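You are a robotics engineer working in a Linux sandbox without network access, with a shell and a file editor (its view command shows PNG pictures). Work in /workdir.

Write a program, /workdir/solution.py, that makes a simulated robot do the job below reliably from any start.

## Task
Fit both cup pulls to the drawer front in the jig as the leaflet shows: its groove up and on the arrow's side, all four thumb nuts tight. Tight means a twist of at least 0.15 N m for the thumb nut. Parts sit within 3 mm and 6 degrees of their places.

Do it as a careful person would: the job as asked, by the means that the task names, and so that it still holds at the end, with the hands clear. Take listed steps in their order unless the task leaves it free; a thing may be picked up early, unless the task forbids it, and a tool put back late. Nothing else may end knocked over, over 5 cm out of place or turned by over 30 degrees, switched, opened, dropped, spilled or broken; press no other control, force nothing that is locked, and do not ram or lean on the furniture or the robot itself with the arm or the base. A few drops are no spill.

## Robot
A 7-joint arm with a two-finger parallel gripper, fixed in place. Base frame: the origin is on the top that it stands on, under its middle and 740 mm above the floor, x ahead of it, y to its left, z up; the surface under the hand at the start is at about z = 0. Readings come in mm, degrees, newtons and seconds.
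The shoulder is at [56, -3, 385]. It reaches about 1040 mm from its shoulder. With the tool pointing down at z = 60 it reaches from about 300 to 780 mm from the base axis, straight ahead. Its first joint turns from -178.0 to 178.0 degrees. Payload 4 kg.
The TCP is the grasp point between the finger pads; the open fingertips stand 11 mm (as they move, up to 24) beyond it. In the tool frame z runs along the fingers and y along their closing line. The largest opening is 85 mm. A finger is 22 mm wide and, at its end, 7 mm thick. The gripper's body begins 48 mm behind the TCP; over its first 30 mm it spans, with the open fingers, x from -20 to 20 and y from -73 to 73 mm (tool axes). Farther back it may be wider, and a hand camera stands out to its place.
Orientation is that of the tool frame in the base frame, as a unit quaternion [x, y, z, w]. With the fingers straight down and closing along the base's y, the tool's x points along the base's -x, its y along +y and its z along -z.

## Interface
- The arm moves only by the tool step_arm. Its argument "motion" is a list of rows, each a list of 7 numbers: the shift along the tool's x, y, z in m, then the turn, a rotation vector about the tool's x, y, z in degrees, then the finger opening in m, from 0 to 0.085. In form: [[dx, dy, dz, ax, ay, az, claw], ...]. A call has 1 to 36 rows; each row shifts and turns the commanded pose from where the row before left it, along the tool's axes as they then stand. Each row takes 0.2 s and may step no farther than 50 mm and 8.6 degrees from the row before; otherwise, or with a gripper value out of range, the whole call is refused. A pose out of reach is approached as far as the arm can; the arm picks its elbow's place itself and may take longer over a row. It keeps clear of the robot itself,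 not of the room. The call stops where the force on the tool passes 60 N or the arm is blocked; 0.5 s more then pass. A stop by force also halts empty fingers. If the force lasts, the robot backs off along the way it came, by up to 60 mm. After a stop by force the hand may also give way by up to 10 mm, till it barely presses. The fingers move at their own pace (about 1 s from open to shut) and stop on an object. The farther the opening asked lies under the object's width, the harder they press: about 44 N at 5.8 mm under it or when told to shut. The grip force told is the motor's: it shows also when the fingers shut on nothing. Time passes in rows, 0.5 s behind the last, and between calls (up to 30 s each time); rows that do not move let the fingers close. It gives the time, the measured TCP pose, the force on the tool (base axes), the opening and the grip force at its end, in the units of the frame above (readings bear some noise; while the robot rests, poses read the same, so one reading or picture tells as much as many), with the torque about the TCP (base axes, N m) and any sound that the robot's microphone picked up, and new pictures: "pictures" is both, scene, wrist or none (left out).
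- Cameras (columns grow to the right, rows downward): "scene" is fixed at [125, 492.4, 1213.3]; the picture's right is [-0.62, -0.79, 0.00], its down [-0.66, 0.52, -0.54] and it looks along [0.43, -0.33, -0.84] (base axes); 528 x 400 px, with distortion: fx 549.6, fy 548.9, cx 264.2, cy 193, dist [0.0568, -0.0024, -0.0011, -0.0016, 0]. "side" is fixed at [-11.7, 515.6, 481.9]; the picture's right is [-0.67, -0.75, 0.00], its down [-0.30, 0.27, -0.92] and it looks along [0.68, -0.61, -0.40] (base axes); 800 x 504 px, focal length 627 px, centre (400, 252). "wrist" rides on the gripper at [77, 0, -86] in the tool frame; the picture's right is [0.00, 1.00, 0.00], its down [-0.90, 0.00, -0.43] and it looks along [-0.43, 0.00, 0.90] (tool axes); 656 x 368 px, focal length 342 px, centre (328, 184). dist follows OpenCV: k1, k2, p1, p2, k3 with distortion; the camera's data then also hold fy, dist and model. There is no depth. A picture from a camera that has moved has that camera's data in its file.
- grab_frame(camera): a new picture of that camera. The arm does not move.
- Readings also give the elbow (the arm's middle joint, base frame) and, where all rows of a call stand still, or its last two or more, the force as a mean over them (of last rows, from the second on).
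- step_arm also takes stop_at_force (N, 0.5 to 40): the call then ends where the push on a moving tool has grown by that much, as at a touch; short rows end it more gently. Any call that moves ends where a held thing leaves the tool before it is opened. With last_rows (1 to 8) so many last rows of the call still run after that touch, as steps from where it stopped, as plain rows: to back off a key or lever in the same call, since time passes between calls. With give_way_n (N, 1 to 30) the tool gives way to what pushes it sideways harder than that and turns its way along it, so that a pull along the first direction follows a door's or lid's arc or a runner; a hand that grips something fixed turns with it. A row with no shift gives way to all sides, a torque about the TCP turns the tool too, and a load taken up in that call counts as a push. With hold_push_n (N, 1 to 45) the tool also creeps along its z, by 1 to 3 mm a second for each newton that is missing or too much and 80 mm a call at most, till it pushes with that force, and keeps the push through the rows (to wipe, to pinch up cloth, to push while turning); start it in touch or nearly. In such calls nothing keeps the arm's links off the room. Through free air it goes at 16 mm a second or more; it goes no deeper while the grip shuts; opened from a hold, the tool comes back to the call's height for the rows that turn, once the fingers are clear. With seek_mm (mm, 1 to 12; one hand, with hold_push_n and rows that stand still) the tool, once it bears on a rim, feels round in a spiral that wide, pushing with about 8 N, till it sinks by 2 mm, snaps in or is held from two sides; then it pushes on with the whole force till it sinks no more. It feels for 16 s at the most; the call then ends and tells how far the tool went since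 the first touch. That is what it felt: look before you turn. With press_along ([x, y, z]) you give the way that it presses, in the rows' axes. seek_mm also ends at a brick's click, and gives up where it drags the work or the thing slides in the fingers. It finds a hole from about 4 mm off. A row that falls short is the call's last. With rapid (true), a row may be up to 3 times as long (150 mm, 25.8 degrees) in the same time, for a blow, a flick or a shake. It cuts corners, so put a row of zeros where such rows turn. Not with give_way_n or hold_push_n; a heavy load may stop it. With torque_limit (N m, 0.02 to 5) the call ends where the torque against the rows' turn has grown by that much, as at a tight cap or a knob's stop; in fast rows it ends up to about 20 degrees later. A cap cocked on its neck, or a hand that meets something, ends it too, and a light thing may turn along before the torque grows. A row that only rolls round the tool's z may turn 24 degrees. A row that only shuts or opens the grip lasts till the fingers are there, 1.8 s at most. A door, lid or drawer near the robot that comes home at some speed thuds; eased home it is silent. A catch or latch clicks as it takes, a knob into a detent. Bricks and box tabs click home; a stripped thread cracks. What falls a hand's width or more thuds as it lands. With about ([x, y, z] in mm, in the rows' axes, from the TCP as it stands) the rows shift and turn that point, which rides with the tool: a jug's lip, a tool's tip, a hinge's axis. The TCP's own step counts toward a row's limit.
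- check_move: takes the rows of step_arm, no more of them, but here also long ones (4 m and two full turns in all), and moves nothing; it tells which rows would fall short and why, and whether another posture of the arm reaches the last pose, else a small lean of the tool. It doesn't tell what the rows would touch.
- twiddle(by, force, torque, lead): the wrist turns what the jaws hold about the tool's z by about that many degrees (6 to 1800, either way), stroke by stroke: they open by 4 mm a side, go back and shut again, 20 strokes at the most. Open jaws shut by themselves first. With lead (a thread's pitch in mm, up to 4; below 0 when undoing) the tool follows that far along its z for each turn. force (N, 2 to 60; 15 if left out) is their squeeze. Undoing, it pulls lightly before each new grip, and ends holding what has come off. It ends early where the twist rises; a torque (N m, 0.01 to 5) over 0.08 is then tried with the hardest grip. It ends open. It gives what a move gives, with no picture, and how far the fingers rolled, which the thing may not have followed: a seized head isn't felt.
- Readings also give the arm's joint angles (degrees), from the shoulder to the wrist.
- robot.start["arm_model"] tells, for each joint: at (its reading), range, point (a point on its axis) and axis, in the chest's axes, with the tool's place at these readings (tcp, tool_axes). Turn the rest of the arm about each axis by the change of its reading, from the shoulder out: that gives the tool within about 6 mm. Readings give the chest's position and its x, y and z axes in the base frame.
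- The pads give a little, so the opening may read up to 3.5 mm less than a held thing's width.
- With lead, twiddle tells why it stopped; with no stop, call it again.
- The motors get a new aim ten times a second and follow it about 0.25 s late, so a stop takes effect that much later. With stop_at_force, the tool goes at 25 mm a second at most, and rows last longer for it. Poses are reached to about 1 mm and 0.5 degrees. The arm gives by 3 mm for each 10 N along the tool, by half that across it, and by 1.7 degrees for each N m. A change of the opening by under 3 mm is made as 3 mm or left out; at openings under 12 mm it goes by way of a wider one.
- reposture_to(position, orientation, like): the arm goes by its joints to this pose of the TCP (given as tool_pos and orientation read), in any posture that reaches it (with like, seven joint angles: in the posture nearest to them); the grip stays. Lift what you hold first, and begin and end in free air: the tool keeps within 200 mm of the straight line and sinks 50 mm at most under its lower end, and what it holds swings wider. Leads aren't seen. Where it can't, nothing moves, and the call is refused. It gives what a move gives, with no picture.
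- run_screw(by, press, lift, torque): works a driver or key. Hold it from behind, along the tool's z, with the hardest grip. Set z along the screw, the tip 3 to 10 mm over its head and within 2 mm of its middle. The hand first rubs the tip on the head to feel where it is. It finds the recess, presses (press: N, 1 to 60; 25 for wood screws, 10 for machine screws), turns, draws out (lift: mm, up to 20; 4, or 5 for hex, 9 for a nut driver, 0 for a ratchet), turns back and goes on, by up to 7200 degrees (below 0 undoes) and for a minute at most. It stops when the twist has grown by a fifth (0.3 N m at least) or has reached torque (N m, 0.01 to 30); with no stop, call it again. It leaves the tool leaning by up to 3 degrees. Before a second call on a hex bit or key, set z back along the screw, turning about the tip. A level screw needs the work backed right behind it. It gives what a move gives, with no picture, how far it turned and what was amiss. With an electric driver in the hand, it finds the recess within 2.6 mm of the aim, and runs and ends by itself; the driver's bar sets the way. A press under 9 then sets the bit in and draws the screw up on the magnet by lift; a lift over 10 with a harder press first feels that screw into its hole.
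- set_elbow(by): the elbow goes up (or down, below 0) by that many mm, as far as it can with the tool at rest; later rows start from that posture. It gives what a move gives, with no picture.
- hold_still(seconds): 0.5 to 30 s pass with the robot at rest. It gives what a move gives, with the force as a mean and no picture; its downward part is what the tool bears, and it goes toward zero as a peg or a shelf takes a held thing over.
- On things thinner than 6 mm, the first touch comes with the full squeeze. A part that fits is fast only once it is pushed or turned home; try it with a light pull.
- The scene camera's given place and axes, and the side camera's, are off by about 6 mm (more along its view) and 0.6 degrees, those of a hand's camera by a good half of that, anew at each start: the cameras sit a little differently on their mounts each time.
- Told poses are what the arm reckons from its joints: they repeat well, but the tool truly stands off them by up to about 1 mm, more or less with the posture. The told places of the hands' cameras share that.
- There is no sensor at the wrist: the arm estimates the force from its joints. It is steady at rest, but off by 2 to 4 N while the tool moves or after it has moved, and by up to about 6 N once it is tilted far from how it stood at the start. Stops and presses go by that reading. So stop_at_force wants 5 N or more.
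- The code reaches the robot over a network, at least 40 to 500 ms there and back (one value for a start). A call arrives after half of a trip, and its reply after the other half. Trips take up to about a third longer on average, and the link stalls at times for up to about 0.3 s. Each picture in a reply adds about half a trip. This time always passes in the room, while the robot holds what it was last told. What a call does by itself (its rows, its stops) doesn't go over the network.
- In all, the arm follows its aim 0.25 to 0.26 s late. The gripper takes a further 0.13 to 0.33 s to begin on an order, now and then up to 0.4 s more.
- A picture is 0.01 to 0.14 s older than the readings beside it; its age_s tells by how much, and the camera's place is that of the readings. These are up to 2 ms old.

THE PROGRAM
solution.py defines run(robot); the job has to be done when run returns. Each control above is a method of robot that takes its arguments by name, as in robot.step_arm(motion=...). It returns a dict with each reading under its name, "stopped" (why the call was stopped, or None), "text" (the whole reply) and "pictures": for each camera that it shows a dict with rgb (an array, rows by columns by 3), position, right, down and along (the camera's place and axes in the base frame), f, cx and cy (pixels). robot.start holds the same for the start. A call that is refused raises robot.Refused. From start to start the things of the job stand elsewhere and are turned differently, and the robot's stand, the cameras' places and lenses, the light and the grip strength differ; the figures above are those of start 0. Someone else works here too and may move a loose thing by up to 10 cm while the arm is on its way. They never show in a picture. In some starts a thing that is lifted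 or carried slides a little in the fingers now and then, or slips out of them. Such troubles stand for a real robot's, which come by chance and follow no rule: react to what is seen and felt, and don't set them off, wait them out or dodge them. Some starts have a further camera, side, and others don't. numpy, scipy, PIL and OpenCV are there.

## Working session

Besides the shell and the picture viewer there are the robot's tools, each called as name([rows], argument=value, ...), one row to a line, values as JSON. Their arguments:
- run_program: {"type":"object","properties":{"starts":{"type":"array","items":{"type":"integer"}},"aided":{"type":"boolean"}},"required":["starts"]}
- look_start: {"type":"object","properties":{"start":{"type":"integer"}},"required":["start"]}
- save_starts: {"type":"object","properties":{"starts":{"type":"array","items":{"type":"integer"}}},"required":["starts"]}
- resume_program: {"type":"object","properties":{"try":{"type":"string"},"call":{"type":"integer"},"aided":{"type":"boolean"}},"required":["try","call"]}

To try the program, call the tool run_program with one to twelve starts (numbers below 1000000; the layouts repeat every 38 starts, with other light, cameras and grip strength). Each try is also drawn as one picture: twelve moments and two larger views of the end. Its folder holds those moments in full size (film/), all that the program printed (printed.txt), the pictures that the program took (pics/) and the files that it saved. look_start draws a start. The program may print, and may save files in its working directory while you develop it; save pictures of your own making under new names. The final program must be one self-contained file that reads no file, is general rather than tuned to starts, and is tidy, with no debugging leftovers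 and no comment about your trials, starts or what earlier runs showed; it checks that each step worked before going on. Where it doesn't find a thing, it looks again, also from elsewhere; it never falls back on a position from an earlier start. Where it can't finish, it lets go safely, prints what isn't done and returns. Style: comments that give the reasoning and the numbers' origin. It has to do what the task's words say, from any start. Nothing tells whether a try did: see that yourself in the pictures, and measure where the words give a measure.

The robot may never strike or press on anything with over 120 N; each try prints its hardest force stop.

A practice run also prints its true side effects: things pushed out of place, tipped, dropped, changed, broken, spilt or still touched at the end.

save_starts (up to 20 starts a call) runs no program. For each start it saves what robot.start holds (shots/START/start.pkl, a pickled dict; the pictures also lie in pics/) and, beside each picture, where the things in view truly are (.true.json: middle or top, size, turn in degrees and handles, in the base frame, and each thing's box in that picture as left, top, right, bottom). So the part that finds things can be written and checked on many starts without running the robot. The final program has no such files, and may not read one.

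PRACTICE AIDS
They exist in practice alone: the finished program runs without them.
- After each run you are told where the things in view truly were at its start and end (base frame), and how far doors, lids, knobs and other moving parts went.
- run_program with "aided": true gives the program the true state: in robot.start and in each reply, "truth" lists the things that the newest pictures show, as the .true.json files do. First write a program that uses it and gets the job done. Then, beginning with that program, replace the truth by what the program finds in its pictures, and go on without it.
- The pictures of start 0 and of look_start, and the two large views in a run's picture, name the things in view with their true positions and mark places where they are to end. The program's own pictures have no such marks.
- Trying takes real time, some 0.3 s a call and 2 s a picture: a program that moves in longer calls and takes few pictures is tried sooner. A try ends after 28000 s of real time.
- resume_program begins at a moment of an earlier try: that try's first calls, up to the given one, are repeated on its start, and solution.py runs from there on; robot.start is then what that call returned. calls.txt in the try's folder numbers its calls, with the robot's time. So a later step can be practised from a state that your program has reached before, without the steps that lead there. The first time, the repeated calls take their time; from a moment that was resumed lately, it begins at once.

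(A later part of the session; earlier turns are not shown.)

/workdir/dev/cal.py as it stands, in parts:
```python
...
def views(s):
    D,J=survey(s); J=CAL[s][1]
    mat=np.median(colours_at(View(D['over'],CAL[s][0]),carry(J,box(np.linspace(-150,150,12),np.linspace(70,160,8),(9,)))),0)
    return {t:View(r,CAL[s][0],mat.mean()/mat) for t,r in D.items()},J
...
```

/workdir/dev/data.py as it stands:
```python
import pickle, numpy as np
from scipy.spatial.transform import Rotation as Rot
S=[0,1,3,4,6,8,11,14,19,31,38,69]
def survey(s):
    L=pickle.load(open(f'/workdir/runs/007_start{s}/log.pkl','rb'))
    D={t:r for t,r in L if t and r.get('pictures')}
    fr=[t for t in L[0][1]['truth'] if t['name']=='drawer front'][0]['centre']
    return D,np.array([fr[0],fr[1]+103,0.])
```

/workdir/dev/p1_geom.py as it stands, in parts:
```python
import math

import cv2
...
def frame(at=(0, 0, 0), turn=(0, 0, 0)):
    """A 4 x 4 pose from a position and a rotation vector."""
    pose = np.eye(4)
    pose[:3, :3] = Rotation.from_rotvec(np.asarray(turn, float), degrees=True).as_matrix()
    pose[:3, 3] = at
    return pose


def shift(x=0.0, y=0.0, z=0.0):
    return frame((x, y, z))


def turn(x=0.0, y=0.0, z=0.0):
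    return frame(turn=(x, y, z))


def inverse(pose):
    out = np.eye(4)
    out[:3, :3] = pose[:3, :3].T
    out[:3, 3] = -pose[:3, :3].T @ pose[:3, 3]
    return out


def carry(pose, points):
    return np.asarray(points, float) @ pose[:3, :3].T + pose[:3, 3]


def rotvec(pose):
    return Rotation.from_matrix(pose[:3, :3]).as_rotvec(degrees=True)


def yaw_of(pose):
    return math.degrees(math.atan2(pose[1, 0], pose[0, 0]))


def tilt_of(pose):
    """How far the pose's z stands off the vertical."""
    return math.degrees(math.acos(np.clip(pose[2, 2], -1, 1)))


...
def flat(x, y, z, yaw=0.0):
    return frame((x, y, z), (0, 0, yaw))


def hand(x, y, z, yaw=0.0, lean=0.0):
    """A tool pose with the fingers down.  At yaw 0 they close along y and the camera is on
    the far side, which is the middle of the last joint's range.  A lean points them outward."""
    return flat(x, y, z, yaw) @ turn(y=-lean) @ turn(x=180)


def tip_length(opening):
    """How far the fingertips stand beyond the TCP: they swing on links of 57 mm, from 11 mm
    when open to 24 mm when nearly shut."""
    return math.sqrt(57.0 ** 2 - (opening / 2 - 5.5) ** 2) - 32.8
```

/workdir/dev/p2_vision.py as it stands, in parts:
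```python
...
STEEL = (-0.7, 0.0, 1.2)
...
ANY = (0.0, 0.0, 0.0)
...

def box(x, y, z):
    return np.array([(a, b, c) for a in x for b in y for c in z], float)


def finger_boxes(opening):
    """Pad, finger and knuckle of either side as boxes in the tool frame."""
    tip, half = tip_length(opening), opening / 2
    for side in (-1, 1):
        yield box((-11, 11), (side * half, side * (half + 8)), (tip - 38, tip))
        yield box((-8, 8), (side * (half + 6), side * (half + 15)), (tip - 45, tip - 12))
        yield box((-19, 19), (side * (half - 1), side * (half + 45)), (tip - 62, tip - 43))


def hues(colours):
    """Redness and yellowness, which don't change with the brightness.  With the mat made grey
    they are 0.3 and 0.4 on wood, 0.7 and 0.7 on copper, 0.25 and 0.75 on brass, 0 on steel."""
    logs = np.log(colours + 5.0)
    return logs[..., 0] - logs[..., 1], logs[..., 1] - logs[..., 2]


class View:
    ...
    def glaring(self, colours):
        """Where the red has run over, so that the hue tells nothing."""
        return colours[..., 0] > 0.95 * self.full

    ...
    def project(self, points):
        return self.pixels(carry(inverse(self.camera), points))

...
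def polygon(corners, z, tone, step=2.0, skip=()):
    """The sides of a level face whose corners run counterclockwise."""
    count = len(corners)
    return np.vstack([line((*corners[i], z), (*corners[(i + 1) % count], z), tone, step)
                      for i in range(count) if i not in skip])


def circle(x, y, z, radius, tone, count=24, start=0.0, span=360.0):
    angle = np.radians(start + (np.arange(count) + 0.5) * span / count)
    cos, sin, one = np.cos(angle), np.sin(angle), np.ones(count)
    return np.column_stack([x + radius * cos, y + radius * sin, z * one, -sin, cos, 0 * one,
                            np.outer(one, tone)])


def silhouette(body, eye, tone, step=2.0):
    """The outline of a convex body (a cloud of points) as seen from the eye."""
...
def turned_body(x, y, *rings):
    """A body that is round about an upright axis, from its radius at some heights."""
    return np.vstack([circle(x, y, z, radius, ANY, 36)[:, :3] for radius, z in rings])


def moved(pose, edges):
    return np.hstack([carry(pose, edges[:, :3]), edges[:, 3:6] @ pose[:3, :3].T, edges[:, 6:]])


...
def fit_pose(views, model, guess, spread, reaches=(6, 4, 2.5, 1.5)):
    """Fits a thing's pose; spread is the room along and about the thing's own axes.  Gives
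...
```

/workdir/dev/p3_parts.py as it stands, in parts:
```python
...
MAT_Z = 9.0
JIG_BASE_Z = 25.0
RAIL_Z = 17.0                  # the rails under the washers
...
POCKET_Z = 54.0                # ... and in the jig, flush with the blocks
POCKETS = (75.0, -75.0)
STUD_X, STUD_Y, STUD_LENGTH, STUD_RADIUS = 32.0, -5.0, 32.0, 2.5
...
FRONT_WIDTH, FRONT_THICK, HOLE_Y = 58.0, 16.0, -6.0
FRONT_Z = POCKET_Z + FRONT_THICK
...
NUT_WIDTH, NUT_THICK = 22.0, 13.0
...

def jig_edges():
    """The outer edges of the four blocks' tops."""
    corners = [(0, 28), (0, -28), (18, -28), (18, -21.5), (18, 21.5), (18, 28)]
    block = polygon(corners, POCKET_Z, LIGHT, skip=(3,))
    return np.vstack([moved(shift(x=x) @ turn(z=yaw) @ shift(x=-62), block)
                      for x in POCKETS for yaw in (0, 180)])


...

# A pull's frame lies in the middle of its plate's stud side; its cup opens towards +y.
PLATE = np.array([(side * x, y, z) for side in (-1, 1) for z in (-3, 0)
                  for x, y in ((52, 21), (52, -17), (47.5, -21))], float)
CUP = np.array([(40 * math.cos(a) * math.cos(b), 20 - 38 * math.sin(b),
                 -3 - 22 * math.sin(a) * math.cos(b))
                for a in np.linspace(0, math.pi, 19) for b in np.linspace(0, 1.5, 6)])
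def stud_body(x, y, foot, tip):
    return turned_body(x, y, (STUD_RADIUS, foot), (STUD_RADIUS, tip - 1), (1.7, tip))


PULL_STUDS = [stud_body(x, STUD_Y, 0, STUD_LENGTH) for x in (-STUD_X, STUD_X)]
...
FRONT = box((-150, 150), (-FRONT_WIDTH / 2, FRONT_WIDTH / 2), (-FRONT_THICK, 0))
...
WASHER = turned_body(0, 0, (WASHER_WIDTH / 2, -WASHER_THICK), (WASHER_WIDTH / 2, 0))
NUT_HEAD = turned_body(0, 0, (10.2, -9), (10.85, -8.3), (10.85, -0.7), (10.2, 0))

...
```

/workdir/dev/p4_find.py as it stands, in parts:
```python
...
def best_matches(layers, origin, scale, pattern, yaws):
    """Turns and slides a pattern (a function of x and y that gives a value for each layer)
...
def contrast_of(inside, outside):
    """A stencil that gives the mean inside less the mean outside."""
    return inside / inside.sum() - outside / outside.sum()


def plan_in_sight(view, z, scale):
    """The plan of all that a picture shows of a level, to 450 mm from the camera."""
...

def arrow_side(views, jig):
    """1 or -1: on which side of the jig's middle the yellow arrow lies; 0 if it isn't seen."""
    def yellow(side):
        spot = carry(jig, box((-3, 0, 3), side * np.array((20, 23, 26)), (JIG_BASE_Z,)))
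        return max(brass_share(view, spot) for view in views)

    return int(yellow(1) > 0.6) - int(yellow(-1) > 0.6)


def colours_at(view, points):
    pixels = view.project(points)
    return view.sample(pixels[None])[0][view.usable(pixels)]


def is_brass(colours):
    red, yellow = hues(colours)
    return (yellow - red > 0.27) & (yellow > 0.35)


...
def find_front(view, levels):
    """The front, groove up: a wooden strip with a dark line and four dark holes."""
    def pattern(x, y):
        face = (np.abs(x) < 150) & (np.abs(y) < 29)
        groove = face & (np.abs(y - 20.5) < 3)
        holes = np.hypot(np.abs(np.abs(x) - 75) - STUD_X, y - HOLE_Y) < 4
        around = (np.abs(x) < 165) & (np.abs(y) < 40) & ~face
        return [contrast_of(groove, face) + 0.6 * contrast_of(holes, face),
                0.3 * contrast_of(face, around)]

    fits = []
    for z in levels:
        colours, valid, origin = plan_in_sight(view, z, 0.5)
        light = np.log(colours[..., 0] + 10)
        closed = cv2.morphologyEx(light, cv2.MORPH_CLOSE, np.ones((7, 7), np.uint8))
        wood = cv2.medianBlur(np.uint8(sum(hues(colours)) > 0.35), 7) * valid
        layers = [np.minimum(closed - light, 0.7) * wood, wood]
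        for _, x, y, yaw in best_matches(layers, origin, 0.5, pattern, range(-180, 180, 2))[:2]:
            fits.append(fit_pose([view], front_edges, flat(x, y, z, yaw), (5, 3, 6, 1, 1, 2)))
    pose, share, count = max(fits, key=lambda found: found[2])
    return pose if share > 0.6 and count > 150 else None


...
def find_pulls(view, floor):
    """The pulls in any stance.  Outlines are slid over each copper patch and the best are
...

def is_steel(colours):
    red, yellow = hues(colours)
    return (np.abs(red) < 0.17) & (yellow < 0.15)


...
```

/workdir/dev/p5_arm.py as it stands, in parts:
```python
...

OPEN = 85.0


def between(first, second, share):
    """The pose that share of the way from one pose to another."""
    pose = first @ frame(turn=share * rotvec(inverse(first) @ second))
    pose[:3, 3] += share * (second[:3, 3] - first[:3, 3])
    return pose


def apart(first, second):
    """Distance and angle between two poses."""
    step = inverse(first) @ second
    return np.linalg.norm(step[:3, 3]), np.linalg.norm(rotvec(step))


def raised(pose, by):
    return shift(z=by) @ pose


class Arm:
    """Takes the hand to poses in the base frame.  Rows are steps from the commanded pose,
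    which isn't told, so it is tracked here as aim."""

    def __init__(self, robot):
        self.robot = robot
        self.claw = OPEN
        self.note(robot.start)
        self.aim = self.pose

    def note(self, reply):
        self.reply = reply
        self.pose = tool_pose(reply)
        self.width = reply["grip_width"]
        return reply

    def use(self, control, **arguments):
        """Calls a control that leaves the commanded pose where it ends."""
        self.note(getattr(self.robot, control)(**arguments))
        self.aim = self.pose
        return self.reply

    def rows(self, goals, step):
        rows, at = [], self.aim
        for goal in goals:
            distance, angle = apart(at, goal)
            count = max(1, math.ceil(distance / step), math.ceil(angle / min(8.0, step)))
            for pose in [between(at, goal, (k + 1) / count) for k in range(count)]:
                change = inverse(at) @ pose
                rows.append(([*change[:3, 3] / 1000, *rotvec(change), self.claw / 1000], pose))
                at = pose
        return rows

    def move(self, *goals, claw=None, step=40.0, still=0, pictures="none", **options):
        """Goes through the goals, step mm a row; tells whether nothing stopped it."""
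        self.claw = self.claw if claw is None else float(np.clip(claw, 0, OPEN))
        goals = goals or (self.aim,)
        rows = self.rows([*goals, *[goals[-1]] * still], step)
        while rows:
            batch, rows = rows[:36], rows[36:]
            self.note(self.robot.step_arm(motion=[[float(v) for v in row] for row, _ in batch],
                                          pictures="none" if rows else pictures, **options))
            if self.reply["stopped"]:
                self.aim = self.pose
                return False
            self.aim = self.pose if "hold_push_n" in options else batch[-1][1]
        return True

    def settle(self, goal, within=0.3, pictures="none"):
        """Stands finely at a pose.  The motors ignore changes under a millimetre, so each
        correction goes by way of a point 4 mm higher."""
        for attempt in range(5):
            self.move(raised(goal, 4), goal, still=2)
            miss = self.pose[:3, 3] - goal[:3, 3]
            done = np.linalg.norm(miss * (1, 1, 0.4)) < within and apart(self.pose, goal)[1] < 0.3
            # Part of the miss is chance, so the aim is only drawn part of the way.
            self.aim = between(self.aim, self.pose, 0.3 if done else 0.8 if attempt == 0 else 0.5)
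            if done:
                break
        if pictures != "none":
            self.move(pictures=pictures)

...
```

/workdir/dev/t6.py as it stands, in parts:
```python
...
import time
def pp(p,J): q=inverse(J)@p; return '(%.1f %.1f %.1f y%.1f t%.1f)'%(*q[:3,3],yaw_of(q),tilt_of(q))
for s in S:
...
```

resume_program(try="009_start1", call=55, aided=true)

```text
start 1: the program ran to its end; ended at 305 s after 107 calls; force stops 0; side effects: cp washer0 is still touched; picture: runs/016_start1/film.png
truly, at the start (base frame, mm): drawer front middle [650.0, -93.0, 27.0], turned -180.0 degrees; copper cup pull middle [915.0, -40.0, 41.0], turned -180.0 degrees; copper cup pull middle [915.0, 75.0, 41.0], turned -180.0 degrees; thick washer middle [415.0, -60.0, 19.0], turned -180.0 degrees; thick washer middle [355.0, -60.0, 19.0], turned -180.0 degrees; thick washer middle [415.0, -5.0, 19.0], turned -180.0 degrees; thick washer middle [355.0, -5.0, 19.0], turned -180.0 degrees; thumb nut middle [415.0, 65.0, 16.0], turned 180.0 degrees; thumb nut middle [355.0, 65.0, 16.0], turned 180.0 degrees; thumb nut middle [398.0, 141.0, 16.0], turned -94.0 degrees; thumb nut middle [355.0, 125.0, 16.0], turned 180.0 degrees; drawer leaflet middle [688.0, -314.0, 133.0], turned 178.0 degrees
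truly, at the end (base frame, mm): drawer front middle [651.0, 11.0, 63.0], turned -180.0 degrees; copper cup pull middle [725.0, 11.0, 57.0], turned 180.0 degrees; copper cup pull middle [576.0, 10.0, 57.0], turned -180.0 degrees; thick washer middle [757.0, 6.0, 91.0], turned 179.0 degrees; thick washer middle [355.0, -60.0, 19.0], turned 180.0 degrees; thick washer middle [415.0, -5.0, 19.0], turned 180.0 degrees; thick washer middle [355.0, -5.0, 19.0], turned 180.0 degrees; thumb nut middle [415.0, 65.0, 16.0], turned 180.0 degrees; thumb nut middle [355.0, 65.0, 16.0], turned 180.0 degrees; thumb nut middle [398.0, 141.0, 16.0], turned -94.0 degrees; thumb nut middle [355.0, 125.0, 16.0], turned 180.0 degrees; pull jig middle [650.0, 10.0, 32.0], turned 180.0 degrees; drawer project board middle [650.0, 30.0, 19.0], turned -180.0 degrees; drawer leaflet middle [688.0, -314.0, 133.0], turned 178.0 degrees
```

```bash
cd /workdir; cut -c1-400 runs/016*/log.txt
```

```text
jog4 [-1.16  0.25 -0.07] [0.24 0.19 0.15] [-0.9 -0.9 -1.5 -1.4 -1.4 -0.9 -1.  -1.3]
jog10 step2 [-1.26  0.4  -0.32] [0.21 0.26 0.2 ] [-1.4 -1.2 -1.5 -1.4 -1.2 -1.4 -1.2 -0.8]
jog10 guard [-1.28  0.35 -0.31] [0.18 0.2  0.2 ] [-1.2 -1.1 -1.4 -1.4 -1.3 -1.6 -1.  -1.2]
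jog3 step.5 [-1.25  0.24  0.03] [0.13 0.15 0.29] [-1.5 -1.2 -1.3 -1.3 -1.2 -1.3 -1.  -1.2]
creep 0.3 [-1.1  0.2  0.5]
creep 0.6 [-0.8  0.3 -0.5]
creep 0.9 [-0.8  0.1 -0.3]
creep 1.2 [-0.8  0.1 -0.4]
creep 1.5 [ 0.5  0.3 -0.2]
creep 1.8 [0.6 0.2 0.1]
creep 2.1 [0.6 0.2 0. ]
creep 2.4 [0.6 0.2 0.1]
creep 2.7 [ 1.6  0.6 -0.5]
creep 3.0 [ 1.7  0.5 -0.1]
0 1.3 [ 0.   1.2 -9.7]
  seek [ -1.4  -1.2 -12.1] 6.7 ['chest axes: [[1.0, 0.0, 0.0], [0.0, 1.0, 0.0], [0.0, 0.0, 1.0]]', 'stopped in row 3: it sank and bears again, or is held from two sides; the commanded pose is now the measured one']
s t 242.3 p [755.6   3.3  95.4] F [ 2.7 -1.5  1.1] T [ 0.13  0.25 -0.22] w 17.9 33.3 stopped in row 3: it sank and bears again, or is held from two sides; the commanded pose is now the measured one
([756.0, 3.0, 76.0], 3)
1.8 0 [ 2.3  0.  -0.2]
  seek [ -0.6  -0.3 -12.3] 5.0 ['chest axes: [[1.0, 0.0, 0.0], [0.0, 1.0, 0.0], [0.0, 0.0, 1.0]]', 'stopped in row 3: it sank and bears again, or is held from two sides; the commanded pose is now the measured one']
s t 259.5 p [756.4   4.2  95.2] F [-0.1 -0.5  2.5] T [ 0.04 -0.01  0.06] w 17.9 32.8 stopped in row 3: it sank and bears again, or is held from two sides; the commanded pose is now the measured one
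([756.0, 4.0, 76.0], 3)
0 -2 [-0.3 -1.5 -8.8]
  seek [ -0.5  -1.9 -12.1] 11.6 ['chest axes: [[1.0, -0.0001, 0.0], [0.0001, 1.0, 0.0], [0.0, 0.0, 1.0]]', 'stopped in row 3: it sank and bears again, or is held from two sides; the commanded pose is now the measured one']
s t 281.8 p [756.5   2.6  95.4] F [-0.9 -2.1  1.2] T [ 0.41 -0.01  0.02] w 17.9 32.9 stopped in row 3: it sank and bears again, or is held from two sides; the commanded pose is now the measured one
([756.0, 3.0, 76.0], 4)
-2.5 0 [-2.   0.  -0.4]
  seek [ -0.9   1.2 -12.1] 9.1 ['chest axes: [[1.0, 0.0001, 0.0], [-0.0001, 1.0, 0.0], [0.0, 0.0, 1.0]]', 'stopped in row 3: it sank and bears again, or is held from two sides; the commanded pose is now the measured one']
s t 303.0 p [756.1   5.7  95.4] F [-1.8 -1.9  2.7] T [ 0.26 -0.02 -0.09] w 17.9 33.2 stopped in row 3: it sank and bears again, or is held from two sides; the commanded pose is now the measured one
([756.0, 5.0, 76.0], 3)
```

```bash
cd /workdir/dev
python - <<'E'
s=open('p1_geom.py').read()
s=s.replace("import math\n","import functools\nimport math\nfrom collections import namedtuple\n")
s=s.replace('''def hand(x, y, z''','''def raised(pose, by):
    return shift(z=by) @ pose


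def between(first, second, share):
    """The pose that share of the way from one pose to another."""
    pose = first @ frame(turn=share * rotvec(inverse(first) @ second))
    pose[:3, 3] = first[:3, 3] + share * (second[:3, 3] - first[:3, 3])
    return pose


def apart(first, second):
    """Distance and angle between two poses."""
    step = inverse(first) @ second
    return np.linalg.norm(step[:3, 3]), np.linalg.norm(rotvec(step))


def beside_by(first, second):
    """The level distance between two poses."""
    return np.linalg.norm(first[:2, 3] - second[:2, 3])


def box(x, y, z):
    return np.array([(a, b, c) for a in x for b in y for c in z], float)


def filled(points, step):
    """A lattice through the box round some points."""
    return box(*(np.linspace(low, high, 1 + math.ceil((high - low) / step))
                 for low, high in zip(points.min(0), points.max(0))))


def hand(x, y, z''')
open('p1_geom.py','w').write(s)
s=open('p2_vision.py').read()
a=s.index('def box('); b=s.index('def finger_boxes')
s=s[:a]+s[b:]
open('p2_vision.py','w').write(s)

s=open('p3_parts.py').read()
a=s.index('def jig_edges'); b=s.index("# A pull's frame")
s=s[:a]+'''# The jig has two cradles, each a pair of blocks with a pocket; a pull's rest is a third and a
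# fourth.  A cradle's frame lies between the tops of its blocks.
BLOCK_TOP = polygon([(-62, 28), (-62, -28), (-44, -28), (-44, -21.5), (-44, 21.5), (-44, 28)],
                    0, LIGHT, skip=(3,))
CRADLE_EDGES = np.vstack([BLOCK_TOP, moved(turn(z=180), BLOCK_TOP)])
CRADLE = [box((side * 44, side * 62), (-28, 28), (0,)) for side in (-1, 1)]
JIG_EDGES = np.vstack([moved(shift(x, 0, POCKET_Z), CRADLE_EDGES) for x in POCKETS])
JIG_BASE = box((-160, 160), (-40, 40), (JIG_BASE_Z,))
MAT = box((-360, 360), (-140, 180), (MAT_Z,))

'''+s[b:]
s+='''

def stud_edges(eye):
    """A stud's free end, in a frame at its tip; its foot is lost in the dark of its hole."""
    edges = silhouette(stud_body(0, 0, -12, 0), eye, STEEL, 0.8)
    return edges[edges[:, 2] > -11]
'''
open('p3_parts.py','w').write(s)

s=open('p4_find.py').read()
a=s.index('def is_steel'); 
s=s[:a]+'''def is_steel(colours):
    red, yellow = hues(colours)
    return (np.abs(red) < 0.17) & (yellow < 0.15)
'''
s=s.replace('''def arrow_side(''','''def find_rests(view, z):
    """The cradles whose tops are at this height."""
    def pattern(x, y):
        blocks = (np.abs(np.abs(x) - 53) < 9) & (np.abs(y) < 28)
        return [contrast_of(blocks, (np.abs(np.abs(x) - 60) < 16) & (np.abs(y) < 42) & ~blocks)]

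    colours, valid, origin = plan_in_sight(view, z, 0.5)
    wood = np.uint8(is_wood(colours) & valid)
    rests = []
    for _ in range(3):
        _, x, y, yaw = best_matches([wood], origin, 0.5, pattern, range(-90, 90, 6))[0]
        pose, share, count = fit_pose([view], CRADLE_EDGES, flat(x, y, z, yaw), (4, 4, 0, 0, 0, 3),
                                      (9, 6, 4, 2.5, 1.5))
        if share > 0.5 and count > 0.4 * len(CRADLE_EDGES):
            rests.append(pose)
        for block in CRADLE:
            corners = (carry(pose, block)[:, :2] - origin) * 0.5
            cv2.fillConvexPoly(wood, cv2.convexHull(np.int32(corners)), 0)
    return rests


def arrow_side(''')
s=s.replace('''def is_brass(''','''def is_wood(colours):
    red, yellow = hues(colours)
    return (red > 0.15) & (red < 0.45) & (yellow > 0.2)


def is_brass(''')
s=s.replace('''    return pose if share > 0.6 and count > 150 else None''','''    return [pose] if share > 0.6 and count > 150 else []''')
open('p4_find.py','w').write(s)

s=open('p5_arm.py').read()
a=s.index('def between'); b=s.index('class Arm')
s=s[:a]+s[b:]
a=s.index('    def settle'); 
s=s[:a]+'''    def rest(self, trust):
        """Draws the tracked aim towards the pose read in free air.  A stop leaves it up to 2 mm
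        off, whereas each reading has a chance part of 0.2 mm, so it goes only part of the way."""
        self.aim = between(self.aim, self.pose, trust)

    def settle(self, goal):
        """Stands finely at a pose.  The motors ignore changes of about a millimetre, so each
        correction goes by way of a point 4 mm higher."""
        for trust in (0.7, 0.5, 0.4, 0.3):
            if not self.move(raised(goal, 4), goal, still=1):
                return False
            self.rest(trust)
            if beside_by(self.pose, goal) < 0.35 and apart(self.pose, goal)[1] < 0.25:
                break
        return True

    def grip(self, opening):
        self.move(claw=opening, still=1)
        return self.width

    def can_follow(self, *goals):
        rows = [row for row, _ in self.rows(goals, 200.0, 40.0)]
        try:
            return "would fall short" not in self.robot.check_move(motion=rows)["text"]
        except self.robot.Refused:
            return False
'''
s=s.replace("def rows(self, goals, step):","def rows(self, goals, step, swing):")
s=s.replace("math.ceil(angle / min(8.0, step)))","math.ceil(angle / swing))")
s=s.replace('''                rows.append(([*change[:3, 3] / 1000, *rotvec(change), self.claw / 1000], pose))''','''                row = [*change[:3, 3] / 1000, *rotvec(change), self.claw / 1000]
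                rows.append(([float(value) for value in row], pose))''')
s=s.replace("[goals[-1]] * still], step)","[goals[-1]] * still], step, min(8.0, step))")
s=s.replace("motion=[[float(v) for v in row] for row, _ in batch],","motion=[row for row, _ in batch],")
s=s.replace('''OPEN = 85.0
''','''OPEN = 85.0
# The links' lengths, from the robot's arm model.
SHOULDER = np.array((60.0, 0.0, 385.0))
UPPER_ARM, FOREARM, HAND_LENGTH = 421.0, 314.0, 310.0


def roll_of(pose):
    """How far the hand is rolled from the middle of the last joint's range."""
    bearing = math.degrees(math.atan2(pose[1, 3], pose[0, 3] - SHOULDER[0]))
    x_axis, y_axis = (inverse(hand(0, 0, 0, bearing)) @ pose)[:2, :2].T
    return math.degrees(math.atan2(x_axis[1] - y_axis[0], x_axis[0] + y_axis[1]))


def lean_of(pose):
    return 180 - tilt_of(pose)


def reachable(pose):
    """Whether the arm gets there with its elbow up.  The elbow's range lets the wrist be 243 to
    735 mm from the shoulder, and the wrist bends by 117 degrees; a margin is kept to each."""
    wrist = carry(pose, (0, 0, -HAND_LENGTH)) - SHOULDER
    span = np.linalg.norm(wrist)
    if not 260 < span < 724:
        return False
    along = wrist / span
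    up = np.array((0, 0, 1)) - along * along[2]
    foot = (span ** 2 + UPPER_ARM ** 2 - FOREARM ** 2) / (2 * span)
    elbow = along * foot + up / np.linalg.norm(up) * math.sqrt(UPPER_ARM ** 2 - foot ** 2)
    bend = math.degrees(math.acos(np.clip((wrist - elbow) @ pose[:3, 2] / FOREARM, -1, 1)))
    return bend < 100 and abs(roll_of(pose)) < 150


@functools.cache
def hand_points(opening):
    """Points that fill the fingers, the gripper's body, the camera and the wrist."""
    bulk = [box((-22, 22), (-73, 73), (-78, -48)), box((45, 100), (-48, 48), (-110, -72))]
    wrist = turned_body(0, 0, *((48, z) for z in range(-80, -330, -20)))
    return np.vstack([*(filled(corners, 4) for corners in finger_boxes(opening)),
                      *(filled(corners, 8) for corners in bulk), wrist])
''')
open('p5_arm.py','w').write(s)
E
cat > p6_kinds.py <<'E'


# ------------------------------------------------------------------ the kinds of parts

# The tool's pose in the part's frame, the width between the pads, the opening to come with,
# how far back along the tool the way in begins, and how much this grip is disliked.
Grip = namedtuple("Grip", "pose width opening back cost")


class Pull:
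    name, distance, edges = "pull", 235.0, staticmethod(pull_edges)
    bodies = [PLATE, CUP, *PULL_STUDS]

    def __init__(self):
        self.grips = []
        # By the plate's long edges, near the fingertips so that the palm clears the studs.
        for yaw in (0, 180):
            for lean in range(-35, 36, 5):
                for along, inset, cost in ((0, 9, 0), (0, 16, 15), (-18, 16, 30), (18, 16, 30)):
                    if (inset == 9 or abs(lean) <= 20) and (along == 0 or abs(lean) <= 10):
                        pose = hand(along, 0, -1.5, yaw, lean) @ shift(z=-inset)
                        self.grips.append(Grip(pose, 42, 56, 40, cost))
        # By both studs from outside, with the fingers' lowest corner 3 mm over the plate.
        for yaw in (-90, 90):
            for lean in range(-80, 81, 10):
                sin, cos = abs(math.sin(math.radians(lean))), math.cos(math.radians(lean))
                for aside in (0, -5, 5):
                    height = 3 + (11 + abs(aside)) * sin + 12 * cos
                    pose = hand(0, STUD_Y, height, yaw, lean) @ shift(aside, 0, -4)
                    self.grips.append(Grip(pose, 69, 81, 35, 40 + 2 * abs(aside)))
        # By plate and cup from the open side, which suits a pull that lies on its back.
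        for yaw in (0, 180):
            for lean in (-15, 0, 15):
                pose = shift(0, 17, -12.5) @ turn(x=-90) @ hand(0, 0, 0, yaw, lean) @ shift(z=-10)
                self.grips.append(Grip(pose, 25, 41, 30, 60 + abs(lean)))

    def aspects(self, pose):
        return [pose]

    def find(self, view, level):
        return find_pulls(view, level + MAT_Z)

    def fit(self, views, guess, spread, reaches=(6, 4, 2.5, 1.5)):
        pose, share, count = fit_pose(views, pull_edges, guess, spread, reaches)
        return pose if share > 0.45 and count > 40 * len(views) else None


class Front:
    name, distance, edges = "front", 340.0, staticmethod(front_edges)
    bodies = [FRONT]
    # Across its width, with the fingertips 2 mm short of its painted face.
    grips = [Grip(hand(0, 0, 4, yaw, lean), FRONT_WIDTH, 74, 30, 0)
             for yaw in (0, 180) for lean in (0, -12, 12, -24, 24)]

    def aspects(self, pose):
        return [pose]

    def find(self, view, level):
        return find_front(view, (level + 30, level + 75))

    def fit(self, views, guess, spread, reaches=(6, 4, 2.5, 1.5)):
        pose, share, count = fit_pose(views, front_edges, guess, spread, reaches)
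        return pose if share > 0.5 and count > 50 * len(views) else None


class Disc:
    """Washers or nuts."""
    distance = 190.0

    def __init__(self, name, body, edges, spots, colour, depths):
        self.name, self.bodies, self.edges = name, [body], edges
        self.spots, self.colour = spots, colour
        self.width, self.thick = np.ptp(body, axis=0)[[0, 2]]
        # Across the rim, with the fingertips' lowest corner at one of the depths under the top.
        self.grips = []
        for lean in (0, -10, 10, -20, 20, 30):
            corner = 11 * abs(math.sin(math.radians(lean)))
            for rank, depth in enumerate(depths):
                inset = tip_length(self.width) - (depth - corner) / math.cos(math.radians(lean))
                self.grips.append(Grip(hand(0, 0, 0, 0, lean) @ shift(z=-inset), self.width,
                                       self.width + 9, depth + 10, 15 * rank + abs(lean)))

    def aspects(self, pose):
        """A round part may be taken from any side."""
        level = tilt_of(pose) < 8
        return [(flat(*pose[:3, 3]) if level else pose) @ turn(z=yaw) for yaw in range(-90, 91, 15)]

    def find(self, view, level):
        found = []
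        for floor in (RAIL_Z, MAT_Z - 4, FRONT_Z):
            z = level + floor + self.thick
            for spot in self.spots(view, z):
                pose = self.fit([view], flat(*spot, z), (3, 3, 6, 0, 0, 0), (4, 2.5, 1.5))
                if pose is not None and all(np.linalg.norm(
                        view.project(pose[:3, 3]) - view.project(other[:3, 3])) > 8 for other in found):
                    found.append(pose)
        return found

    def fit(self, views, guess, spread, reaches=(6, 4, 2.5, 1.5)):
        """The part's pose if its outline and its colour are there."""
        pose, share, count = fit_pose(views, self.edges, guess, spread, reaches)
        face = carry(pose, circle(0, 0, 0, 0.33 * self.width, ANY)[:, :3])
        colours = np.vstack([colours_at(view, face) for view in views])
        right = self.colour(colours) | views[0].glaring(colours)
        there = share > 0.55 and count >= 20 * len(views) and right.sum() > 0.7 * len(right)
        return pose if there else None


PULLS, FRONTS = Pull(), Front()
WASHERS = Disc("washer", WASHER, washer_edges, washer_spots, is_steel, (5.5, 4.2, 2.9))
NUTS = Disc("nut", NUT, nut_edges, nut_spots, is_brass, (10.0, 7.0))


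class Room:
    """A height map of what stands on the table, in cells of 2 mm."""
    CORNER, CELL, SIZE = np.array((0.0, -600.0)), 2.0, 600

    def __init__(self, jig):
        places = self.CORNER[:, None] + self.CELL * np.arange(self.SIZE)
        self.points = np.stack([*np.meshgrid(*places), np.zeros((self.SIZE,) * 2)], -1)
        # The leaflet stands at least 50 mm off the mat's long edge and leans away from it.
        across = carry(inverse(jig), self.points)[..., 1] - MAT[:, 1].mean()
        self.height = np.float32(jig[2, 3] + np.clip(2 * (np.abs(across) - 210), 0, 270))
        self.grown = {}
        self.add(jig, [MAT, JIG_BASE])
        for x in POCKETS:
            self.add(jig @ shift(x, 0, POCKET_Z), CRADLE)

    def cells(self, points):
        cells = np.round((points[..., :2] - self.CORNER) / self.CELL)
        return np.clip(cells, 0, self.SIZE - 1).astype(np.int32)

    def cover(self, where, top):
        self.height[where] = np.maximum(self.height[where], top)
        self.grown = {}

    def footprint(self, points):
        mask = np.zeros(self.height.shape, np.uint8)
        return cv2.fillConvexPoly(mask, cv2.convexHull(self.cells(points)), 1)

    def add(self, pose, bodies):
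        for body in bodies:
            points = carry(pose, body)
            self.cover(self.footprint(points) > 0, points[:, 2].max())

    def gap(self, points, margin):
        """How far the points are above all that lies within the margin beside them."""
        if margin not in self.grown:
            size = 2 * round(margin / self.CELL) + 1
            disc = cv2.getStructuringElement(cv2.MORPH_ELLIPSE, (size, size))
            self.grown[margin] = cv2.dilate(self.height, disc)
        columns, rows = self.cells(points).T
        return np.min(points[:, 2] - self.grown[margin][rows, columns])

    def strain(self, part, grip):
        """What it costs to have the hand at a part with this grip; infinite if it can't be."""
        tool = part @ grip.pose
        way_in = [tool @ shift(z=-grip.back * share) for share in (0, 0.3, 0.6, 1)]
        if lean_of(tool) > 50 or not all(map(reachable, (tool, way_in[-1], raised(tool, 70)))):
            return math.inf
        points = np.vstack([carry(tool, hand_points(grip.width)),
                            *(carry(pose, hand_points(grip.opening)) for pose in way_in)])
        if self.gap(points, 2) < -0.3:
            return math.inf
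        tight = sum(self.gap(points, margin) < -0.3 for margin in (4, 8))
        return lean_of(tool) + 0.15 * abs(roll_of(tool)) + 12 * tight
E
python - <<'E'
s=open('p3_parts.py').read()
s=s.replace("NUT_HEAD = ","NUT = turned_body(0, 0, (NUT_WIDTH / 2, -NUT_THICK), (NUT_WIDTH / 2, 0))\nNUT_HEAD = ")
open('p3_parts.py','w').write(s)
E
cat > t8.py <<'E'
from cal import *
import time
def pp(p,J): q=inverse(J)@p; return '(%.1f %.1f %.1f y%.1f t%.1f)'%(*q[:3,3],yaw_of(q),tilt_of(q))
for s in S:
    V,J=views(s); t0=time.time()
    R=find_rests(V['pulls'],38+J[2,3]); P=PULLS.find(V['pulls'],J[2,3]); t1=time.time()
    print(s,[pp(p,J) for p in R],round(t1-t0,1))
    for p in P:
        q=PULLS.fit([V['pullL'],V['pullR'],V['pulls']],p,(3,3,3,5,3,3))
        room=Room(J)
        for r in R: room.add(r,CRADLE)
        t0=time.time(); c=sorted((g.cost+room.strain(q,g),i) for i,g in enumerate(PULLS.grips)); goal=J@shift(75,0,54)
        d=sorted((k+room.strain(goal,PULLS.grips[i]),i) for k,i in c if k<1e9)
        g=PULLS.grips[c[0][1]]; h=PULLS.grips[d[0][1]]
        if tilt_of(q)>5 or s<2: print('   ',pp(q,J),'pick',round(c[0][0]),g.width,round(lean_of(q@g.pose)),round(roll_of(q@g.pose)),sum(k<1e9 for k,i in c),'direct',d[0][0],h.width,h.cost,round(lean_of(q@h.pose)),round(time.time()-t0,2))
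        else: print('   ',pp(q,J))
E
python t8.py
```

```text
0 ['(264.9 -48.5 38.0 y-0.0 t0.0)'] 1.3
    (265.6 66.4 38.4 y-0.3 t2.4) pick 26 42 26 3 3 direct 51.936734980821726 42 0 26 0.03Traceback (most recent call last):
  File "/workdir/dev/t8.py", line 14, in <module>
    g=PULLS.grips[c[0][1]]; h=PULLS.grips[d[0][1]]
                                          ~^^^
IndexError: list index out of range
```

```bash
cd /workdir/dev; cat > t9.py <<'E'
from cal import *
def pp(p,J): q=inverse(J)@p; return '(%.1f %.1f %.1f y%.1f t%.1f)'%(*q[:3,3],yaw_of(q),tilt_of(q))
for s in (0,31):
    V,J=views(s)
    for y in (65,-50):
        p,sh,c=fit_pose([V['pulls']],CRADLE_EDGES,J@flat(265,y,38),(4,4,0,0,0,3),(9,6,4,2.5,1.5)); print(pp(p,J),sh,c,len(CRADLE_EDGES))
    P=PULLS.find(V['pulls'],J[2,3]); q=max(P,key=tilt_of); q=PULLS.fit([V['pullL'],V['pullR'],V['pulls']],q,(3,3,3,5,3,3))
    room=Room(J)
    for y in (65,-50): room.add(J@flat(265,y,38),CRADLE)
    print(pp(q,J))
    for i,g in enumerate(PULLS.grips):
        t=q@g.pose
        if lean_of(t)<52 and reachable(t) and abs(roll_of(t))<110: print(i,g.width,g.cost,round(lean_of(t)),round(roll_of(t)),reachable(raised(t,70)),[round(room.gap(carry(t,hand_points(w)),m),1) for w in (g.width,g.opening) for m in (0,2)],round(room.strain(q,g),0))
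E
python t9.py
```

```text
(265.0 66.5 38.0 y0.0 t0.0) 1.0 104 104
(264.9 -48.5 38.0 y-0.0 t0.0) 0.9680851063829787 91 104
(291.6 -35.2 29.0 y77.6 t48.7)
170 25 75 43 -76 True [np.float64(-18.4), np.float64(-19.1), np.float64(-20.0), np.float64(-20.0)] inf
171 25 60 41 -81 True [np.float64(-21.0), np.float64(-21.0), np.float64(-22.4), np.float64(-24.9)] inf
172 25 75 44 -87 True [np.float64(-25.6), np.float64(-25.6), np.float64(-27.3), np.float64(-29.8)] inf
173 25 75 44 93 True [np.float64(-25.6), np.float64(-25.6), np.float64(-27.3), np.float64(-29.8)] inf
174 25 60 41 99 True [np.float64(-21.0), np.float64(-21.0), np.float64(-22.4), np.float64(-24.9)] inf
175 25 75 43 104 True [np.float64(-18.4), np.float64(-19.1), np.float64(-20.0), np.float64(-20.0)] inf
(265.0 65.5 38.0 y0.0 t0.0) 0.9903846153846154 103 104
(265.0 -49.3 38.0 y0.0 t0.0) 1.0 92 104
(251.2 42.5 29.0 y-77.2 t29.6)
7 42 0 33 76 True [np.float64(-27.9), np.float64(-28.8), np.float64(-31.1), np.float64(-35.1)] inf
8 42 15 33 76 True [np.float64(-22.0), np.float64(-22.9), np.float64(-29.2), np.float64(-30.9)] inf
9 42 30 33 77 True [np.float64(-23.3), np.float64(-25.7), np.float64(-31.2), np.float64(-32.0)] inf
11 42 0 31 77 True [np.float64(-28.2), np.float64(-28.8), np.float64(-32.0), np.float64(-35.3)] inf
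12 42 15 31 77 True [np.float64(-22.2), np.float64(-22.8), np.float64(-29.8), np.float64(-31.0)] inf
13 42 30 31 78 True [np.float64(-23.3), np.float64(-26.6), np.float64(-30.7), np.float64(-31.2)] inf
14 42 30 31 76 True [np.float64(-4.0), np.float64(-4.0), np.float64(-5.3), np.float64(-5.3)] inf
15 42 0 30 78 True [np.float64(-28.5), np.float64(-28.8), np.float64(-30.1), np.float64(-33.5)] inf
16 42 15 30 78 True [np.float64(-22.7), np.float64(-22.7), np.float64(-30.4), np.float64(-31.0)] inf
17 42 30 30 80 True [np.float64(-21.9), np.float64(-24.8), np.float64(-30.5), np.float64(-30.5)] inf
18 42 30 30 77 True [np.float64(-3.2), np.float64(-3.2), np.float64(-4.5), np.float64(-4.5)] inf
19 42 0 29 80 True [np.float64(-28.8), np.float64(-28.8), np.float64(-30.5), np.float64(-33.8)] inf
20 42 15 29 80 True [np.float64(-22.7), np.float64(-22.7), np.float64(-31.0), np.float64(-31.0)] inf
21 42 30 29 81 True [np.float64(-21.7), np.float64(-25.0), np.float64(-29.6), np.float64(-29.6)] inf
22 42 30 29 79 True [np.float64(-2.4), np.float64(-2.4), np.float64(-3.7), np.float64(-3.7)] inf
23 42 0 30 81 True [np.float64(-29.4), np.float64(-29.4), np.float64(-31.3), np.float64(-34.6)] inf
24 42 15 30 81 True [np.float64(-23.3), np.float64(-23.3), np.float64(-31.8), np.float64(-31.8)] inf
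25 42 30 30 82 True [np.float64(-22.6), np.float64(-25.9), np.float64(-30.4), np.float64(-30.4)] inf
26 42 30 30 80 True [np.float64(-3.2), np.float64(-3.2), np.float64(-4.5), np.float64(-4.5)] inf
27 42 0 31 83 True [np.float64(-30.0), np.float64(-30.0), np.float64(-31.3), np.float64(-32.1)] inf
28 42 15 31 83 True [np.float64(-24.0), np.float64(-24.0), np.float64(-29.3), np.float64(-32.6)] inf
29 42 0 33 84 True [np.float64(-30.6), np.float64(-30.6), np.float64(-31.9), np.float64(-32.9)] inf
30 42 15 33 84 True [np.float64(-24.7), np.float64(-24.7), np.float64(-30.2), np.float64(-33.4)] inf
31 42 0 35 85 True [np.float64(-28.1), np.float64(-31.1), np.float64(-32.5), np.float64(-33.6)] inf
32 42 0 38 87 True [np.float64(-28.8), np.float64(-31.7), np.float64(-33.1), np.float64(-34.3)] inf
33 42 0 41 88 True [np.float64(-29.4), np.float64(-32.2), np.float64(-33.7), np.float64(-33.7)] inf
34 42 0 41 -92 True [np.float64(-29.4), np.float64(-32.2), np.float64(-33.7), np.float64(-33.7)] inf
35 42 0 38 -93 True [np.float64(-28.8), np.float64(-31.7), np.float64(-33.1), np.float64(-34.3)] inf
36 42 0 35 -95 True [np.float64(-28.1), np.float64(-31.1), np.float64(-32.5), np.float64(-33.6)] inf
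37 42 0 33 -96 True [np.float64(-30.6), np.float64(-30.6), np.float64(-31.9), np.float64(-32.9)] inf
38 42 15 33 -96 True [np.float64(-24.7), np.float64(-24.7), np.float64(-30.2), np.float64(-33.4)] inf
39 42 0 31 -97 True [np.float64(-30.0), np.float64(-30.0), np.float64(-31.3), np.float64(-32.1)] inf
40 42 15 31 -97 True [np.float64(-24.0), np.float64(-24.0), np.float64(-29.3), np.float64(-32.6)] inf
41 42 0 30 -99 True [np.float64(-29.4), np.float64(-29.4), np.float64(-31.3), np.float64(-34.6)] inf
42 42 15 30 -99 True [np.float64(-23.3), np.float64(-23.3), np.float64(-31.8), np.float64(-31.8)] inf
43 42 30 30 -98 True [np.float64(-22.6), np.float64(-25.9), np.float64(-30.4), np.float64(-30.4)] inf
44 42 30 30 -100 True [np.float64(-3.2), np.float64(-3.2), np.float64(-4.5), np.float64(-4.5)] inf
45 42 0 29 -100 True [np.float64(-28.8), np.float64(-28.8), np.float64(-30.5), np.float64(-33.8)] inf
46 42 15 29 -100 True [np.float64(-22.7), np.float64(-22.7), np.float64(-31.0), np.float64(-31.0)] inf
47 42 30 29 -99 True [np.float64(-21.7), np.float64(-25.0), np.float64(-29.6), np.float64(-29.6)] inf
48 42 30 29 -101 True [np.float64(-2.4), np.float64(-2.4), np.float64(-3.7), np.float64(-3.7)] inf
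49 42 0 30 -102 True [np.float64(-28.5), np.float64(-28.8), np.float64(-30.1), np.float64(-33.5)] inf
50 42 15 30 -102 True [np.float64(-22.7), np.float64(-22.7), np.float64(-30.4), np.float64(-31.0)] inf
51 42 30 30 -100 True [np.float64(-21.9), np.float64(-24.8), np.float64(-30.5), np.float64(-30.5)] inf
52 42 30 30 -103 True [np.float64(-3.2), np.float64(-3.2), np.float64(-4.5), np.float64(-4.5)] inf
53 42 0 31 -103 True [np.float64(-28.2), np.float64(-28.8), np.float64(-32.0), np.float64(-35.3)] inf
54 42 15 31 -103 True [np.float64(-22.2), np.float64(-22.8), np.float64(-29.8), np.float64(-31.0)] inf
55 42 30 31 -102 True [np.float64(-23.3), np.float64(-26.6), np.float64(-30.7), np.float64(-31.2)] inf
56 42 30 31 -104 True [np.float64(-4.0), np.float64(-4.0), np.float64(-5.3), np.float64(-5.3)] inf
57 42 0 33 -104 True [np.float64(-27.9), np.float64(-28.8), np.float64(-31.1), np.float64(-35.1)] inf
58 42 15 33 -104 True [np.float64(-22.0), np.float64(-22.9), np.float64(-29.2), np.float64(-30.9)] inf
59 42 30 33 -103 True [np.float64(-23.3), np.float64(-25.7), np.float64(-31.2), np.float64(-32.0)] inf
143 69 40 30 -12 True [np.float64(1.7), np.float64(-1.6), np.float64(-0.9), np.float64(-4.2)] inf
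144 69 50 30 -12 True [np.float64(-10.3), np.float64(-13.6), np.float64(-10.2), np.float64(-10.2)] inf
145 69 50 30 -12 True [np.float64(11.1), np.float64(7.5), np.float64(8.5), np.float64(5.2)] 43.0
146 69 40 40 -11 True [np.float64(1.4), np.float64(-1.6), np.float64(-0.6), np.float64(-3.5)] inf
147 69 50 40 -11 True [np.float64(-6.9), np.float64(-9.8), np.float64(-8.8), np.float64(-9.5)] inf
148 69 50 40 -11 True [np.float64(8.5), np.float64(5.6), np.float64(8.6), np.float64(6.0)] 53.0
149 69 40 49 -11 True [np.float64(0.8), np.float64(-1.4), np.float64(-0.7), np.float64(-1.3)] inf
150 69 50 49 -11 True [np.float64(-4.3), np.float64(-6.8), np.float64(-5.8), np.float64(-8.0)] inf
151 69 50 49 -11 True [np.float64(8.5), np.float64(6.1), np.float64(7.0), np.float64(6.4)] 63.0
```

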